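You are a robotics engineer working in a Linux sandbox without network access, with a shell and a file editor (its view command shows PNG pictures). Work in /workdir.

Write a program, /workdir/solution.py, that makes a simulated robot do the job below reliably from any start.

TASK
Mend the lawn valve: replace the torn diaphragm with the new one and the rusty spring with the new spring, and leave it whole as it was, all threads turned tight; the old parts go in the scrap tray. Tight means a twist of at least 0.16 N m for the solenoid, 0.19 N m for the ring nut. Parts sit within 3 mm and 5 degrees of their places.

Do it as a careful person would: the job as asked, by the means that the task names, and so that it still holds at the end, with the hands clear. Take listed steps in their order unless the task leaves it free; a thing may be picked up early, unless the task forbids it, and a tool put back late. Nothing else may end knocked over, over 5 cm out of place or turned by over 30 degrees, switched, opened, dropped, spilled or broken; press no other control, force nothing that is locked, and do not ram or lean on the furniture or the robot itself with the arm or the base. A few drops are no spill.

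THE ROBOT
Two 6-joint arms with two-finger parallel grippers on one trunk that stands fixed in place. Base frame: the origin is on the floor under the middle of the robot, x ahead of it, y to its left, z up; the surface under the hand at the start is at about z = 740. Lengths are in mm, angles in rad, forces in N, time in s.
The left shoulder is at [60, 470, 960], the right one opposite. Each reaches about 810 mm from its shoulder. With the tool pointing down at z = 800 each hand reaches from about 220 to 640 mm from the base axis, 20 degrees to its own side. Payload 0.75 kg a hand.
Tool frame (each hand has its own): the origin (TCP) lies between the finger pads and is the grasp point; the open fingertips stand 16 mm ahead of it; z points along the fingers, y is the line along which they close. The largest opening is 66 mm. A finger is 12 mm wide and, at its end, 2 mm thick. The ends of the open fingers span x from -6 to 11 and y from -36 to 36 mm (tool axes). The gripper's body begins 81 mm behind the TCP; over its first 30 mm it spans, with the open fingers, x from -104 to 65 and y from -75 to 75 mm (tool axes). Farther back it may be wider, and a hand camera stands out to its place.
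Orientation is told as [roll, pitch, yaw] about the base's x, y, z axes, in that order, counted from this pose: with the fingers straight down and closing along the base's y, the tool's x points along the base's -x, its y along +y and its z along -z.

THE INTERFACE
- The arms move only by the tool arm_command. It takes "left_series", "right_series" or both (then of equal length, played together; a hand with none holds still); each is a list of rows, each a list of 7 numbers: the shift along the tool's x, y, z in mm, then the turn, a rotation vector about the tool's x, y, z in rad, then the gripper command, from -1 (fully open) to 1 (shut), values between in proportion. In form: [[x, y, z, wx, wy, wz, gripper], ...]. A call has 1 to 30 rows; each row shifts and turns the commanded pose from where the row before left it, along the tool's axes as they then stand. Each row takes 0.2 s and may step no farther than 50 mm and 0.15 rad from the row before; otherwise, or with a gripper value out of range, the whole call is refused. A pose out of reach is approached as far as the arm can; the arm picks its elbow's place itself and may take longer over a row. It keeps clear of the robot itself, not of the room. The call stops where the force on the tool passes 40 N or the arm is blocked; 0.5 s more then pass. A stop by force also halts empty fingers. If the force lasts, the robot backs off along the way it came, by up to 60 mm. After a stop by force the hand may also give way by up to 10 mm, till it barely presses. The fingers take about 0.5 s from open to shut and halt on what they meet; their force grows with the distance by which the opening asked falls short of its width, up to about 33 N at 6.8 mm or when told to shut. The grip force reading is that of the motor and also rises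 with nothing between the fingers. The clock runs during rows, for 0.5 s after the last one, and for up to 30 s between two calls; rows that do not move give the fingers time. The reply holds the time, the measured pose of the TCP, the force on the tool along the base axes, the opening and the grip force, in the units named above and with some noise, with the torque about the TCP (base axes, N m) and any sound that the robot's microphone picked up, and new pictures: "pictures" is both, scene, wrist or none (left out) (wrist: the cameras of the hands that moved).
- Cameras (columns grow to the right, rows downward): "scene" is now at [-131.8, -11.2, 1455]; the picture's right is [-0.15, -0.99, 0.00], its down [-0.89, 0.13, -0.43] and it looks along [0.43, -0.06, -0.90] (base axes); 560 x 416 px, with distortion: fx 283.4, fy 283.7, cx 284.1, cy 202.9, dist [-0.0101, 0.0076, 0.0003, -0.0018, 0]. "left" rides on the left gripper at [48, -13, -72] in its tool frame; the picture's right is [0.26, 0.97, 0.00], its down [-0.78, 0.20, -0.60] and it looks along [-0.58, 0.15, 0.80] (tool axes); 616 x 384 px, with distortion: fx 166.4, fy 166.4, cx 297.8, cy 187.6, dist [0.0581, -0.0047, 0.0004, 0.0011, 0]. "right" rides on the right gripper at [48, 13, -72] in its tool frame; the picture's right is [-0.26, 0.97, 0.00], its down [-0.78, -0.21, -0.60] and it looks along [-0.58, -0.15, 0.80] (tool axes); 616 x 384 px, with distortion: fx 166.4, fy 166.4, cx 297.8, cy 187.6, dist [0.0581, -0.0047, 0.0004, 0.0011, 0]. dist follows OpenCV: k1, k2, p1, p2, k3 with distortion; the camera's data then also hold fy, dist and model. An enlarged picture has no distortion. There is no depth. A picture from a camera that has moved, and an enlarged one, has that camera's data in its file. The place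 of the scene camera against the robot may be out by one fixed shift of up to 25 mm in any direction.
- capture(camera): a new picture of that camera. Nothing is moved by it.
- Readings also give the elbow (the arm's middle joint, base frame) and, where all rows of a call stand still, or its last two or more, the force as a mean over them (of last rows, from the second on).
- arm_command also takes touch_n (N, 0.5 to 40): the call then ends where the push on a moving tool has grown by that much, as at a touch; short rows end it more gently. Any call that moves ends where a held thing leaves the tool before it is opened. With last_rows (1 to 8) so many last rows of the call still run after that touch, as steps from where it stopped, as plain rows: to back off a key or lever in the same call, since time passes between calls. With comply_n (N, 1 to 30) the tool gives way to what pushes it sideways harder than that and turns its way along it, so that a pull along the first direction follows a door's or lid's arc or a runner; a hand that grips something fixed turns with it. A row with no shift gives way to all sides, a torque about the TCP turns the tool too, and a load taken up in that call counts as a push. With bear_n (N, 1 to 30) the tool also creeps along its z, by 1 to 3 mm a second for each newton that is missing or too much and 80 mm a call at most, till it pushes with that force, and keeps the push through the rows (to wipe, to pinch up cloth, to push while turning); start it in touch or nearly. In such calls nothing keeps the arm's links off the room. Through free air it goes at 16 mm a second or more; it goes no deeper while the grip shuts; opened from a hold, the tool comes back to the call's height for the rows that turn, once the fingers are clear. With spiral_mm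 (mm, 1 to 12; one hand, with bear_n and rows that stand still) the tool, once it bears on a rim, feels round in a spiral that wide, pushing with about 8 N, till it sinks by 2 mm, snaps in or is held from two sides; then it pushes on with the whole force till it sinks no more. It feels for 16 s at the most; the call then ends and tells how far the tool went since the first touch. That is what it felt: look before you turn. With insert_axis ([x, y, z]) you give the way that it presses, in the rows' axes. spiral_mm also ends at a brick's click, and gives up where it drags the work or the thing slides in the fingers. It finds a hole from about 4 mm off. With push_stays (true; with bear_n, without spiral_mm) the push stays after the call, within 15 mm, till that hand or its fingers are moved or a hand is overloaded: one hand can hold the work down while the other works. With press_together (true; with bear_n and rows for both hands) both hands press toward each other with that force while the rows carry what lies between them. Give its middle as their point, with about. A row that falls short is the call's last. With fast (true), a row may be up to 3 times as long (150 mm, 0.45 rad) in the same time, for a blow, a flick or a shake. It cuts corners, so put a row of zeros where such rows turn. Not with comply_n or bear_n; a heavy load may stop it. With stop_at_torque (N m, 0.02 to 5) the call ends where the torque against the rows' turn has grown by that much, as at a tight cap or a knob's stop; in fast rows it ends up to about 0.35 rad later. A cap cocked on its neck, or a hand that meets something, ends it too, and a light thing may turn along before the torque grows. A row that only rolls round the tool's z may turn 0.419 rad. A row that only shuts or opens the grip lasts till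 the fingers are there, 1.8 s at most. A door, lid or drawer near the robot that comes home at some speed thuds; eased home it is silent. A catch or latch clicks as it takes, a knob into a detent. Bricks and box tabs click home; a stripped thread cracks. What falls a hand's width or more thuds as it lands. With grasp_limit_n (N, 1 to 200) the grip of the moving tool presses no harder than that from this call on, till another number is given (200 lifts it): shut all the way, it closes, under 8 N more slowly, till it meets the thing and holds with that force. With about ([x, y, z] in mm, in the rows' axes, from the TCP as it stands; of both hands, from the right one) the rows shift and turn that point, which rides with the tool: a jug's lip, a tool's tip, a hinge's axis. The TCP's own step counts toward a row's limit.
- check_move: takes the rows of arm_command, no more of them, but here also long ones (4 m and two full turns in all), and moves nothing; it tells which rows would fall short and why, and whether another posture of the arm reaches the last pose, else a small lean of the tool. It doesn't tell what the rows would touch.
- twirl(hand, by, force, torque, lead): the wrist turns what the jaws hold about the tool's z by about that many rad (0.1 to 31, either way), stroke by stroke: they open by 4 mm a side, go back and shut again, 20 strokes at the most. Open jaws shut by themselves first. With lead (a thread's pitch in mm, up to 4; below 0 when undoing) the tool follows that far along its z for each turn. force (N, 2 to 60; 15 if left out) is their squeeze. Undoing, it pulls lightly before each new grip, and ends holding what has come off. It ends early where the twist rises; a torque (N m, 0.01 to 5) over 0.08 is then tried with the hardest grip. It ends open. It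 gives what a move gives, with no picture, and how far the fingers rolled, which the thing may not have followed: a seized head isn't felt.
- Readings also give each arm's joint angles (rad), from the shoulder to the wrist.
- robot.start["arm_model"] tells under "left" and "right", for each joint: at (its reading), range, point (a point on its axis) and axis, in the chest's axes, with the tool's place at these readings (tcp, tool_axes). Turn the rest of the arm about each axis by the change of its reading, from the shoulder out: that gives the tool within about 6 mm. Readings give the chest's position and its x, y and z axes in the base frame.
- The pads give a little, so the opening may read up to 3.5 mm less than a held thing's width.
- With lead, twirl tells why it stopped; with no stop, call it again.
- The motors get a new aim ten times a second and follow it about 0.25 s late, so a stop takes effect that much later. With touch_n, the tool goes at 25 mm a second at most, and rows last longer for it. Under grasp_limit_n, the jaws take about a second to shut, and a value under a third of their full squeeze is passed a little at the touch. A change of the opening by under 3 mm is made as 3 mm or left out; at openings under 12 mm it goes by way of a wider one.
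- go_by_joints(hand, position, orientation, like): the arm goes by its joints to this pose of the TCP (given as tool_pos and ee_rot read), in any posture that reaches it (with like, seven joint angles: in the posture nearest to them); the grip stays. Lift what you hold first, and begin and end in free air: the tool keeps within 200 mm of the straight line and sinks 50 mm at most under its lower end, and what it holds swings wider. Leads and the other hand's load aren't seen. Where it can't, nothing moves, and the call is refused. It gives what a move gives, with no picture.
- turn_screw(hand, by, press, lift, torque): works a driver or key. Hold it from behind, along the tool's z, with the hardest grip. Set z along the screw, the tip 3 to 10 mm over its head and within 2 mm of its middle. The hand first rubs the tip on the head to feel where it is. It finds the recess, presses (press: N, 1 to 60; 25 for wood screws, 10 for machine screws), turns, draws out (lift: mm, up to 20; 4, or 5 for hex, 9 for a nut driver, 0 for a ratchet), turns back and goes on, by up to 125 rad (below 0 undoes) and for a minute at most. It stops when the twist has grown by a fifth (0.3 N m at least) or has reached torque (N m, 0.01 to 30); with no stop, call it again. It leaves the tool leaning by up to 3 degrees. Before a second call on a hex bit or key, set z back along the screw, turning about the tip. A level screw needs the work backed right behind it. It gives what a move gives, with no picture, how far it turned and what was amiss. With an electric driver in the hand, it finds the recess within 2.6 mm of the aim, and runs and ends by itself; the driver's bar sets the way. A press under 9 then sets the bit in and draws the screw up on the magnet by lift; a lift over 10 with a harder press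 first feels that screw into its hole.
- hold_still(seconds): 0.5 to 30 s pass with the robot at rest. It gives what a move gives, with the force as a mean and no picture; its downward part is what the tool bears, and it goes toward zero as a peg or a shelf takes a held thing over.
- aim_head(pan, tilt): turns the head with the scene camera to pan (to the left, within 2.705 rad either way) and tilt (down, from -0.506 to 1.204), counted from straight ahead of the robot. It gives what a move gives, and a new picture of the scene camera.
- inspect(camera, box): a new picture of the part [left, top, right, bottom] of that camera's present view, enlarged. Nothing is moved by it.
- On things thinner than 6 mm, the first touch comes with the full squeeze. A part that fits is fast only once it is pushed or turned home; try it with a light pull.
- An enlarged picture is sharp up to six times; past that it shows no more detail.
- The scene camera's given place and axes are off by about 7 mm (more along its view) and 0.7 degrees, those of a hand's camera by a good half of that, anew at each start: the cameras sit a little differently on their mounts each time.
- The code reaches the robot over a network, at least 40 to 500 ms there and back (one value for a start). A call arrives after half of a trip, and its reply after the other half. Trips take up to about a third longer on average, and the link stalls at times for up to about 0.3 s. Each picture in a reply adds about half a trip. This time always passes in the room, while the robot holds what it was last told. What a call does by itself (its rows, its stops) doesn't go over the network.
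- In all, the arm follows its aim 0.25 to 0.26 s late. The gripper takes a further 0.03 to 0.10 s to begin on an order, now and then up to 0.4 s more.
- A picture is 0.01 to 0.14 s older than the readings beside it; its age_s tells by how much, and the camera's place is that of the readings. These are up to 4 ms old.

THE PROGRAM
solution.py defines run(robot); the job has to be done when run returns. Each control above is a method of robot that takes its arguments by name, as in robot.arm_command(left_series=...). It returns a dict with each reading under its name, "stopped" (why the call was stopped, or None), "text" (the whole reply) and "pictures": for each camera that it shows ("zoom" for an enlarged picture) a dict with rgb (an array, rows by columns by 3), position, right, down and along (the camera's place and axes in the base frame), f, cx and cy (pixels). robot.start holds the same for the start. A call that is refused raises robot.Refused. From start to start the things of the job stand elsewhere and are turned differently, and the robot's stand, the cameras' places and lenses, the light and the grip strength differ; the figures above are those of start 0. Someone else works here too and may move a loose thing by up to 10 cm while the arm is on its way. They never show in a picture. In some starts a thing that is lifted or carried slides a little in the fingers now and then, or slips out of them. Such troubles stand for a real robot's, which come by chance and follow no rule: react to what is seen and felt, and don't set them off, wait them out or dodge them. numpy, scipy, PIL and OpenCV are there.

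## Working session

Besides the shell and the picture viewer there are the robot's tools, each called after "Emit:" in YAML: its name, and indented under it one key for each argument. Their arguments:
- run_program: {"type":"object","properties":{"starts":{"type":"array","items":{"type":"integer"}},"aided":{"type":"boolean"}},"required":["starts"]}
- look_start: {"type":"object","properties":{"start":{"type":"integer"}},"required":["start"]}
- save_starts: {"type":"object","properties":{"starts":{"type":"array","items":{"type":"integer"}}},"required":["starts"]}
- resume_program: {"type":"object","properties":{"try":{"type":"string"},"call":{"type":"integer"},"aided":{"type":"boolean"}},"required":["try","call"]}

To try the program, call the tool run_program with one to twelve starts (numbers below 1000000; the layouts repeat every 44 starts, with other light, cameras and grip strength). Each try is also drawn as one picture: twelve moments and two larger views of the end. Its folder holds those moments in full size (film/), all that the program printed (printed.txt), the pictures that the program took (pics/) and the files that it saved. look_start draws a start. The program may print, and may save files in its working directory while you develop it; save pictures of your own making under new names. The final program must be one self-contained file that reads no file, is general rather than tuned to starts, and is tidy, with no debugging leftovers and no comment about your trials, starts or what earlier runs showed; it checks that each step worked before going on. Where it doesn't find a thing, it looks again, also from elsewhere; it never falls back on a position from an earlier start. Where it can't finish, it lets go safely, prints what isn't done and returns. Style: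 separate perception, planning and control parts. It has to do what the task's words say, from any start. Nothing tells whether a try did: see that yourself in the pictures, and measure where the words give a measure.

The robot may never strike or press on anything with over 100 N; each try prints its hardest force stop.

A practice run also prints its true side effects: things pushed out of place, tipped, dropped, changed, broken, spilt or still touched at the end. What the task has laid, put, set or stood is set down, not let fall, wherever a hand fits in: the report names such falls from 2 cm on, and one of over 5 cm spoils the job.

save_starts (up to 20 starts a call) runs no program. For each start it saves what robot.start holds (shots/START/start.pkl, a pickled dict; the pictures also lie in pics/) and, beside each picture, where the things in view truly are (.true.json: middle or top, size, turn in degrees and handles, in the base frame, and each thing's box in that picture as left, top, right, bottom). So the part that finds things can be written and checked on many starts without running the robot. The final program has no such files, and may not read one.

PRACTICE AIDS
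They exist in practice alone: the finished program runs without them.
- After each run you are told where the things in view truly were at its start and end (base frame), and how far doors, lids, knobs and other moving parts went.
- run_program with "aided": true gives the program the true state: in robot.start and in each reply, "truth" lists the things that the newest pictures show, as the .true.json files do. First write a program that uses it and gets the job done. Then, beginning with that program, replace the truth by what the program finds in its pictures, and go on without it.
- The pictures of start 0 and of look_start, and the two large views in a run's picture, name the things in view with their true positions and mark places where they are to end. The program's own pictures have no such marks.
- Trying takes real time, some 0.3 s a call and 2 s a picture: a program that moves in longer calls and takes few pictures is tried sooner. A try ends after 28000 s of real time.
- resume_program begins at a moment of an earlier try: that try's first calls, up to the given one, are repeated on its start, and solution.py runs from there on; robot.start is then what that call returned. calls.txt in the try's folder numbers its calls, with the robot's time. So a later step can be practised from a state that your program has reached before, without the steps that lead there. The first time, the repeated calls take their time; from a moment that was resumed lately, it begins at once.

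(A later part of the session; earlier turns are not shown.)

```bash
cd /workdir && wc -l src/*.py dev/*.py && ls runs | tail -20
```

```text
   112 src/a_geometry.py
   251 src/b_fit.py
   152 src/c_shapes.py
   136 src/d_find.py
   363 src/e_control.py
   140 src/f_plan.py
   475 src/g_job.py
    13 dev/an1.py
    10 dev/an10.py
    19 dev/an11.py
    11 dev/an12.py
    29 dev/an13.py
    15 dev/an14.py
    11 dev/an15.py
    10 dev/an16.py
    10 dev/an17.py
    51 dev/an2.py
     9 dev/an3.py
    35 dev/an4.py
    38 dev/an5.py
    25 dev/an6.py
     7 dev/an7.py
    10 dev/an8.py
    16 dev/an9.py
    42 dev/base.py
   115 dev/dbg.py
    21 dev/e1.py
    11 dev/e10.py
    24 dev/e11.py
    23 dev/e12.py
    17 dev/e13.py
     8 dev/e14.py
    19 dev/e2.py
    15 dev/e3.py
    27 dev/e4.py
    20 dev/e5.py
    21 dev/e6.py
    30 dev/e7.py
    23 dev/e8.py
    25 dev/e9.py
    23 dev/kin.py
    61 dev/lib.py
    21 dev/off.py
     2 dev/r0.py
    15 dev/viz.py
  2511 total
024_start0
025_start0
026_start0
027_start0
028_start0
028_start1
028_start10
028_start11
028_start16
028_start17
028_start23
028_start24
028_start3
028_start30
028_start37
028_start43
029_start0
029_start1
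029_start10
029_start11
```

```bash
cd /workdir && cat src/g_job.py
```

```text
# ======================================================================== control: the job

NOMINAL_BENCH = 740.0
TRAVEL_HEIGHT = 190.0
ON_AXIS = PAD * [0, 0, 1]


class Job:
    def __init__(self, robot):
        self.link = Link(robot)
        self.head = Head(self.link)
        self.hands = [Hand(self.link, side) for side in ('left', 'right')]
        self.out = list(self.hands)       # the hands that are over the bench
        self.bench = self.worker = None

    @property
    def level(self):
        return self.bench.level if self.bench else NOMINAL_BENCH

    def other(self, hand):
        return self.hands[hand is self.hands[0]]

    # ---- getting about

    def rise(self, hand):
        here = hand.pose()
        if here.p[2] < self.level + TRAVEL_HEIGHT - 15:
            hand.move(Pose(at_height(here.p, self.level + TRAVEL_HEIGHT), here.R))

    def go_home(self, hand):
        if hand in self.out:
            self.rise(hand)
            hand.move(hand.down(np.array([300, hand.shoulder[1], self.level + 260])), step=42)
            self.out.remove(hand)

    def travel(self, hand, tool, height=TRAVEL_HEIGHT):
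        """Go over everything on the bench to above a pose."""
        self.go_home(self.other(hand))
        self.out = [hand]
        self.rise(hand)
        hand.move(Pose(at_height(tool.p, self.level + height), tool.R), step=30 if hand.hold else 42)

    def travel_toward(self, hand, place, height):
        """Go as near to above a place as the hand gets pointing down."""
        distance = np.clip(apart(place, hand.shoulder), 230, 555)
        self.travel(hand, hand.down(hand.shoulder + distance * heading(hand.bearing(place))), height)

    # ---- looking for things

    def look_round(self, hand, place):
        self.travel_toward(hand, place, 230)
        for angle in (0, 2.1, -2.1):
            hand.roll_to(angle)
            yield hand, [hand.look()]

    def lookouts(self, near=None):
        """Cameras, each with its pictures, from one viewpoint after another: near a place, from the head, then all over."""
        if near is not None:
            hand = min(self.hands, key=lambda h: apart(near, h.shoulder) - 100 * (h in self.out))
            yield from self.look_round(hand, near)
        for hand in self.hands:
            self.go_home(hand)
        self.head.aim(0, 0.95)
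        yield self.head, [self.head.look(corners([390, y, self.level], [240, 200, 0])) for y in (20, 400, -360)]
        for hand, side in zip(self.hands, (1, -1)):
            for x, y in ((250, 300), (270, 80), (450, 250), (330, 500)):
                yield from self.look_round(hand, np.array([x, y * side, 0]))

    def find(self, part):
        last = self.bench.places.pop(part, None)
        for eye, views in self.lookouts(last and last.p):
            for place in [p for p in patches(views, part, self.level) if not self.bench.is_taken(p, part)][:3 * len(views)]:
                view = eye.look(corners(place + UP * part.height / 2, part.radius + 22))
                found = fit_part([view], part, Pose(place), 18)
                if is_convincing(view, part, found):
                    self.bench.places[part] = found.pose
                    return
        raise Trouble(f'the {part.name} is nowhere to be seen')

    def find_tray(self):
        for _, views in self.lookouts(self.bench.tray and self.bench.tray.p):
            for view in views:
                for tray in oblongs(view, red, TRAY, self.level):
                    if view.sees(tray.at(corners(0, TRAY * [1, 1, 0]))).mean() > 0.7:
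                        self.bench.tray = tray
                        return
        raise Trouble('the scrap tray is nowhere to be seen')

    def find_valve(self):
        for eye, views in self.lookouts(self.bench.valve.p):
            for guess in [guess for view in views for guess in oblongs(view, grey, PLATE, self.level)[:2]]:
                if apart(guess.p, self.bench.valve.p) < 220:
                    found = fit_plate(eye.look(guess.at(corners(0, PLATE + 20))), guess, 20)
                    if found.share > 0.6:
                        self.bench.valve = found.pose
                        return
        raise Trouble('the valve is nowhere to be seen')

    # ---- getting its bearings

    def whole_valve_from(self, eye, guesses):
        for guess in guesses:
            found = fit_whole_valve(eye.look(guess.at(corners(UP * 30, PLATE + [35, 35, 25]))), guess)
            if found.share > 0.65 and found.pose.tilt < 0.2:
                return found.pose
        return None

    def valve_in_scene(self):
        for pan, tilt in ((0, 0.95), (0, 0.7), (0.4, 0.95), (-0.4, 0.95)):
            valve = self.whole_valve_from(self.head, oblongs(self.head.aim(pan, tilt), grey, PLATE, self.level)[:3])
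            if valve:
                return valve
        raise Trouble('the valve is nowhere to be seen')

    def introduce(self, hand, guess):
        """Let a hand find its camera's mount from its fingers, and its tilt from the valve. Returns the valve as it sees it."""
        self.travel_toward(hand, guess.p, 230)
        calibrated = False
        for angle in (0, 0.8, -0.8, 1.6, -1.6):
            hand.roll_to(angle)
            calibrated = calibrated or hand.calibrate()
            valve = calibrated and (self.whole_valve_from(hand, [guess])
                                    or self.whole_valve_from(hand, oblongs(hand.look(), grey, PLATE, self.level)[:2]))
            if valve:
                seen = hand.pose().inverse() @ valve
                hand.level_by(valve.axis)
                return upright(hand.pose() @ seen)
        raise Trouble(f'the {hand.side} hand cannot make out ' + ('the valve' if calibrated else 'its fingers'))

    def get_bearings(self):
        for hand in self.hands:
            self.go_home(hand)
        in_scene = guess = self.valve_in_scene()
        self.bench = None
        for hand in sorted(self.hands, key=lambda h: apart(h.shoulder, in_scene.p)):
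            valve = self.introduce(hand, upright(guess))
            self.bench = self.bench or Bench(valve)
            guess = self.bench.valve
            hand.shift = hand.shift + guess.p - valve.p
            for angle in (0, 2.1, -2.1):
                hand.roll_to(angle)
                self.bench.note_bare(hand.look())
        self.head.shift = self.head.shift + guess.p - in_scene.p
        left, right = (apart(hand.shoulder, guess.p) for hand in self.hands)
        self.worker = self.hands[bool(left > UPRIGHT_REACH and right < left)]

    def sight_worker(self):
        """Refine the working hand's tilt and camera from two pictures of the valve taken half a turn apart."""
        hand, bench = self.worker, self.bench
        self.over_valve(BONNET)
        hand.move(self.at_valve(BONNET, VALVE_HEIGHT + 24 - BONNET.pinch, ON_AXIS))
        angle = np.clip(hand.aim[5] % np.pi, 0.45, 2.7)
        views = []
        for roll in sorted((angle, angle - np.pi), key=lambda a: abs(a - hand.aim[5])):
            hand.roll_to(roll)
            views.append(hand.look(bench.valve.at(np.vstack([corners(0, PLATE + 8), UP * (VALVE_HEIGHT + 25)]))))
        plates = [fit([view], plate_shape, bench.valve, (6, 3, 1.5, 1.5), 20, 0.1, 0.1) for view in views]
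        if min(plate.share for plate in plates) < 0.6:
            raise Trouble('the valve is not where it was')
        seen = views[0].tool.inverse() @ Pose((plates[0].pose.p + plates[1].pose.p) / 2, plates[0].pose.R)
        hand.level_by(plates[0].pose.axis + plates[1].pose.axis)
        views = [hand.place_view(view) for view in views]
        cap = fit(views, cap_shape, upright(views[0].tool @ seen), (4, 2, 0.8), 10, 1e-4)
        places = [fit_plate(view, cap.pose, 4).pose.p for view in views]
        middle = np.mean(places, 0)
        if cap.share < 0.6 or apart(middle, cap.pose.p) > 3:
            raise Trouble('the solenoid is not where it belongs')
        hand.sight_in(np.mean([view.tool.local(p) for view, p in zip(views, places)], 0),
                      np.mean([view.tool.local(middle) for view in views], 0))
        bench.valve = Pose(middle, cap.pose.R)

    def take_stock(self):
        self.find_tray()
        for part in SPARES:
            if part not in self.bench.places:
                self.find(part)

    # ---- at the valve

    def at_valve(self, part, height, pad=PAD):
        """The working hand's pose with the part, held or to be gripped, upright at this height on the valve's axis."""
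        hand, valve = self.worker, self.bench.in_valve(height)
        if hand.hold:
            return Pose(valve.p, valve.R @ turn(UP * across_pipe(hand, valve))) @ hand.hold.pose.inverse()
        return gripping(part, valve, across_pipe(hand, valve), pad=pad)

    def see_valve(self, reach=5):
        """Look at the valve's plate from where the working hand is; tells whether it is still about there."""
        hand = self.worker
        view = hand.look(self.bench.valve.at(corners(0, PLATE + reach + 4)))
        if hand.hold:
            view.blockers += hulls_of(hand.hold.part, view.tool @ hand.hold.pose)
        found = fit_plate(view, self.bench.valve, reach)
        if found.share > 0.6:
            self.bench.valve = found.pose
        return found.share > 0.6

    def recheck_valve(self):
        if not self.see_valve():
            raise Trouble('the valve is not where it was')

    def over_valve(self, part):
        for _ in range(3):
            self.travel(self.worker, self.at_valve(part, 0))
            if self.see_valve(10):
                return
            self.find_valve()
        raise Trouble('the valve cannot be made out from above')

    def close_in(self, part, pad=PAD):
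        """Bring the open fingers round a part that sits in the valve."""
        hand = self.worker
        hand.opening = part.opening
        self.over_valve(part)
        hand.move(self.at_valve(part, part.seat + part.height - part.pinch + 20, pad))
        self.recheck_valve()
        hand.settle(self.at_valve(part, part.seat + part.height - part.pinch + 9, pad), 1.2, 2.5, pad)
        hand.settle(self.at_valve(part, part.seat, pad), 0.8, 1.5, pad)

    def squeeze(self, hand, part, force=None):
        if abs(hand.grip(0, force or part.force) - part.width) > 3.5:
            width = hand.width
            hand.grip(part.opening)
            raise Trouble(f'the fingers closed to {width:.0f} mm, not on the {part.name}')

    def take_out(self, part):
        hand = self.worker
        self.close_in(part)
        self.squeeze(hand, part)
        self.note_hold(hand, part, self.bench.in_valve(part.seat))
        self.bench.inside.remove(part)
        self.bench.places[part] = self.bench.in_valve(part.seat)
        here = hand.pose()
        for rise in np.arange(10, part.entry - part.seat + 20, 10):
            hand.move(here.shifted(UP * rise), step=12)
        self.rise(hand)
        self.check_hold(hand)
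        return hand

    def wind(self, height, angle):
        """Open round the nut, centre on it, and turn the empty hand to where a stroke begins."""
        hand = self.worker

        def centre():
            R = hand.pose().R
            R = swing(R[:, 2], -UP) @ R
            hand.settle(Pose(self.bench.valve.at(UP * (height + NUT.pinch)) - R @ ON_AXIS, R), 0.7, 1.5, ON_AXIS)

        if hand.opening < OPEN:
            hand.grip(OPEN)
            centre()
            hand.roll_to(hand.joints_for(self.at_valve(NUT, height, ON_AXIS))[5])
            self.recheck_valve()
            centre()
        hand.roll_to(angle)
        centre()

    def unscrew_nut(self):
        """Turn the nut in strokes till it is off its thread."""
        hand = self.worker
        self.close_in(NUT, ON_AXIS)
        for stroke in range(4):
            self.wind(NUT.seat + stroke * NUT_PITCH * hand.ROLL_END / np.pi, -hand.ROLL_END)
            self.squeeze(hand, NUT)
            hand.roll(-2 * hand.ROLL_END, stop_at_torque=0.8)
        hand.grip(OPEN)
        self.rise(hand)

    def insert(self, part):
        hand = self.worker
        self.over_valve(part)
        self.check_hold(hand)
        hand.move(self.at_valve(part, part.entry + 18))
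        self.recheck_valve()
        for offset in ((0, 0), (0, 0), (1.5, 0), (-1.5, 0), (0, 1.5), (0, -1.5)):
            foot, aside = hand.hold.pose.p, np.r_[offset, 0]
            hand.settle(self.at_valve(part, part.entry + 4).shifted(aside), 0.6, 2.0, foot)
            short = hand.lower(self.at_valve(part, part.seat - 1).shifted(aside), foot, steer=7) - 1
            if short < 3:
                return
            hand.move(self.at_valve(part, part.entry + 14), step=12)
            self.recheck_valve()
            self.check_hold(hand)
        raise Trouble(f'the {part.name} does not go in')

    def sits(self, part, height):
        """Whether a part is seen upright at this height on the valve's axis, from two sides."""
        hand, seat = self.worker, self.bench.in_valve(height)
        hand.move(hover(self.at_valve(part, height), part), step=15)
        self.see_valve()
        seat = self.bench.in_valve(height)
        views = self.two_looks(hand, part, seat, -1.6 * np.sign(hand.aim[5] + 1e-6))
        found = fit(suited(views, part, seat), part.shape, seat, (4, 2, 0.8), 4.0, 0.01)
        miss = middle_of(part, found.pose) - middle_of(part, seat)
        return found.share > 0.35 and norm(miss[:2]) < 2.5 and abs(miss[2]) < 2.5

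    # ---- picking up and setting down

    def note_hold(self, hand, part, pose):
        """The fingers have closed on a part that had this pose, and so have centred and straightened it between them."""
        local = hand.pose().inverse() @ pose
        axis, pinch = unit(local.axis * [1, 0, 1]), local.at(UP * part.pinch) * [1, 0, 1]
        if axis[2] > 0 and part in SPRINGS:
            axis, pinch = -axis, local.at(UP * (part.height - part.pinch)) * [1, 0, 1]
        hand.hold = Hold(part, Pose(pinch - axis * part.pinch, np.column_stack([np.cross([0, 1, 0], axis), [0, 1, 0], axis])))

    def check_hold(self, hand):
        part, held = hand.hold
        view = hand.look((hand.pose() @ held).at(corners(UP * part.height / 2, [part.radius + 5] * 2 + [part.height / 2 + 5])))
        found = fit_held(view, part, held, hand.width)
        if found.share > 0.5:
            hand.hold = Hold(part, found.pose)

    def two_looks(self, hand, part, pose, roll):
        box = corners(middle_of(part, pose), [part.radius + 14] * 2 + [part.height / 2 + 5])
        views = [hand.look(box)]
        if roll:
            hand.roll(-roll)
            views.append(hand.look(box))
        return views

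    def best_grasp(self, hand, part, options):
        self.go_home(self.other(hand))
        for _, tool in options[:12]:
            if hand.can_take(Pose(at_height(tool.p, self.level + TRAVEL_HEIGHT), tool.R), hover(tool, part), tool):
                return tool
        return None

    def side_look(self, hand, part, tool):
        """A roll from which the hand, over a grasp, gets a second view of the part."""
        above = hover(tool, part)
        for roll in (1.6, -1.6, 0.9, -0.9):
            rolled = above @ Pose(np.zeros(3), turn(UP * roll))
            if (abs(hand.joints_for(above)[5] - roll) < hand.ROLL_END
                    and np.isfinite(crowding(rolled, part.opening, self.bench.obstacles(part), self.level))
                    and not DECK.hides((rolled @ hand.mount).p, corners(tool.at(PAD), 0.6 * part.radius)).any()
                    and hand.can_take(above, rolled)):
                return roll
        return 0

    def pick(self, part, liked):
        """Pick up a loose part, with the liked hand unless the other holds it much better."""
        bench = self.bench
        if part not in bench.places:
            self.find(part)
        for _ in range(4):
            pose = bench.places[part]
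            options = {hand: grasps(hand, bench, part, pose) for hand in self.hands}
            able = sorted((hand for hand in self.hands if options[hand]),
                          key=lambda hand: options[hand][0][0] + (hand is not liked) * (1.2 if liked is self.worker else 9))
            hand, tool = next(((h, t) for h in able for t in [self.best_grasp(h, part, options[h])] if t), (None, None))
            if not tool:
                raise Trouble(f'neither hand can get at the {part.name}')
            hand.opening = part.opening
            if hand not in self.out or apart(hand.pose().p, hover(tool, part).p) > 40:
                self.travel(hand, hover(tool, part))
            roll = self.side_look(hand, part, tool)
            hand.move(hover(tool, part) @ Pose(np.zeros(3), turn(UP * roll)), step=20)
            found = fit_part(self.two_looks(hand, part, pose, roll), part, pose, 16)
            if found.share < 0.5:
                self.find(part)
                continue
            bench.places[part] = found.pose
            shift = middle_of(part, found.pose) - middle_of(part, pose)
            axis = found.pose.axis * (np.sign(found.pose.axis @ pose.axis) if part in SPRINGS else 1)
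            if norm(shift) < 6 and angle_between(axis, pose.axis) < 0.12:
                laid = Pose(middle_of(part, found.pose), swing(pose.axis, axis))
                tool = laid @ tool.shifted(-middle_of(part, pose))
                hand.settle(tool.shifted(-tool.axis * (part.height - part.pinch + 9)), 1.5, 2.5)
                hand.settle(tool, 0.8, 1.3)
                self.squeeze(hand, part)
                self.note_hold(hand, part, found.pose)
                hand.move(hand.pose().shifted(UP * 30), step=12)
                self.rise(hand)
                self.check_hold(hand)
                return hand
        raise Trouble(f'the {part.name} cannot be made out for certain')

    def take(self, part, liked):
        for hand in self.hands:
            if hand.hold:
                return hand
        return self.take_out(part) if part in self.bench.inside else self.pick(part, liked)

    def let_go(self, hand):
        part, held = hand.hold
        self.bench.places[part], hand.hold = hand.pose() @ held, None
        hand.grip(part.opening)
        hand.move(hand.pose().shifted(UP * (part.height - part.pinch + 12)), step=12)

    def set_down(self, hand, places):
        """Stand the held part at the first of the places that the hand gets at; tells whether there was one."""
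        part = hand.hold.part
        self.go_home(self.other(hand))
        for place in places[:8]:
            for tool in releases(hand, self.bench, place)[:3]:
                if hand.can_take(Pose(at_height(tool.p, self.level + TRAVEL_HEIGHT), tool.R), tool):
                    self.travel(hand, tool)
                    hand.move(tool.shifted(UP * 35))
                    hand.settle(tool.shifted(UP * 11), 3, 2.5, hand.hold.pose.p)
                    hand.lower(tool.shifted(-UP * 14), hand.hold.pose.p)
                    self.let_go(hand)
                    self.bench.places[part] = upright(self.bench.places[part])
                    return True
        return False

    def put_aside(self, hand, fetcher):
        part = hand.hold.part
        if not self.set_down(hand, free_places(self.bench, part, hand, fetcher, self.other(hand))):
            raise Trouble(f'there is no room for the {part.name}')

    # ---- the steps

    def take_off(self, part):
        self.put_aside(self.take(part, self.worker), self.worker)

    def scrap(self, part):
        nearest = min(self.hands, key=lambda h: apart(h.shoulder, self.bench.tray.p))
        hand = self.take(part, nearest)
        if hand is not nearest:
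            self.put_aside(hand, nearest)
            hand = self.take(part, nearest)
        self.find_tray()
        tray = self.bench.tray
        ends = sorted((tray.at([x, 0, TRAY_FLOOR]) for x in (-28, 28)), key=lambda p: apart(p, hand.shoulder))
        if not self.set_down(hand, [ends[part is OLD_SPRING]]):
            raise Trouble('the scrap tray is out of reach')

    def put_in(self, part):
        for _ in range(3):
            hand = self.take(part, self.worker)
            if hand is self.worker and angle_between(hand.hold.pose.axis, -UP) < 0.12:
                break
            self.put_aside(hand, self.worker)
        else:
            raise Trouble(f'the {part.name} cannot be taken straight')
        self.insert(part)
        self.let_go(hand)
        if not self.sits(part, part.seat):
            raise Trouble(f'the {part.name} does not sit right')
        del self.bench.places[part]
        self.bench.inside.append(part)

    def back_off(self):
        for hand in list(self.out):
            if not hand.hold and hand.opening == 0:
                hand.grip(min(hand.width + 16, OPEN))
            self.rise(hand)
            hand.rebase()

    def attempt(self, action, *arguments, tries=4):
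        for left in reversed(range(tries)):
            try:
                return action(*arguments)
            except (Trouble, self.link.robot.Refused) as trouble:
                if not left:
                    raise
                print(f'Trying again: {trouble}.')
                self.back_off()

    def steps(self):
        return [
            ('find the valve', self.get_bearings),
            ('find the spares and the scrap tray', self.take_stock),
            ('take the measure of the valve', self.sight_worker),
            ('unscrew the ring nut', self.unscrew_nut),
            ('take off the bonnet', self.take_off, BONNET),
            ('scrap the rusty spring', self.scrap, OLD_SPRING),
            ('scrap the torn diaphragm', self.scrap, OLD_DIAPHRAGM),
            ('put in the new diaphragm', self.put_in, NEW_DIAPHRAGM),
            ('put in the new spring', self.put_in, NEW_SPRING),
            ('put the bonnet back', self.put_in, BONNET),
        ]
```

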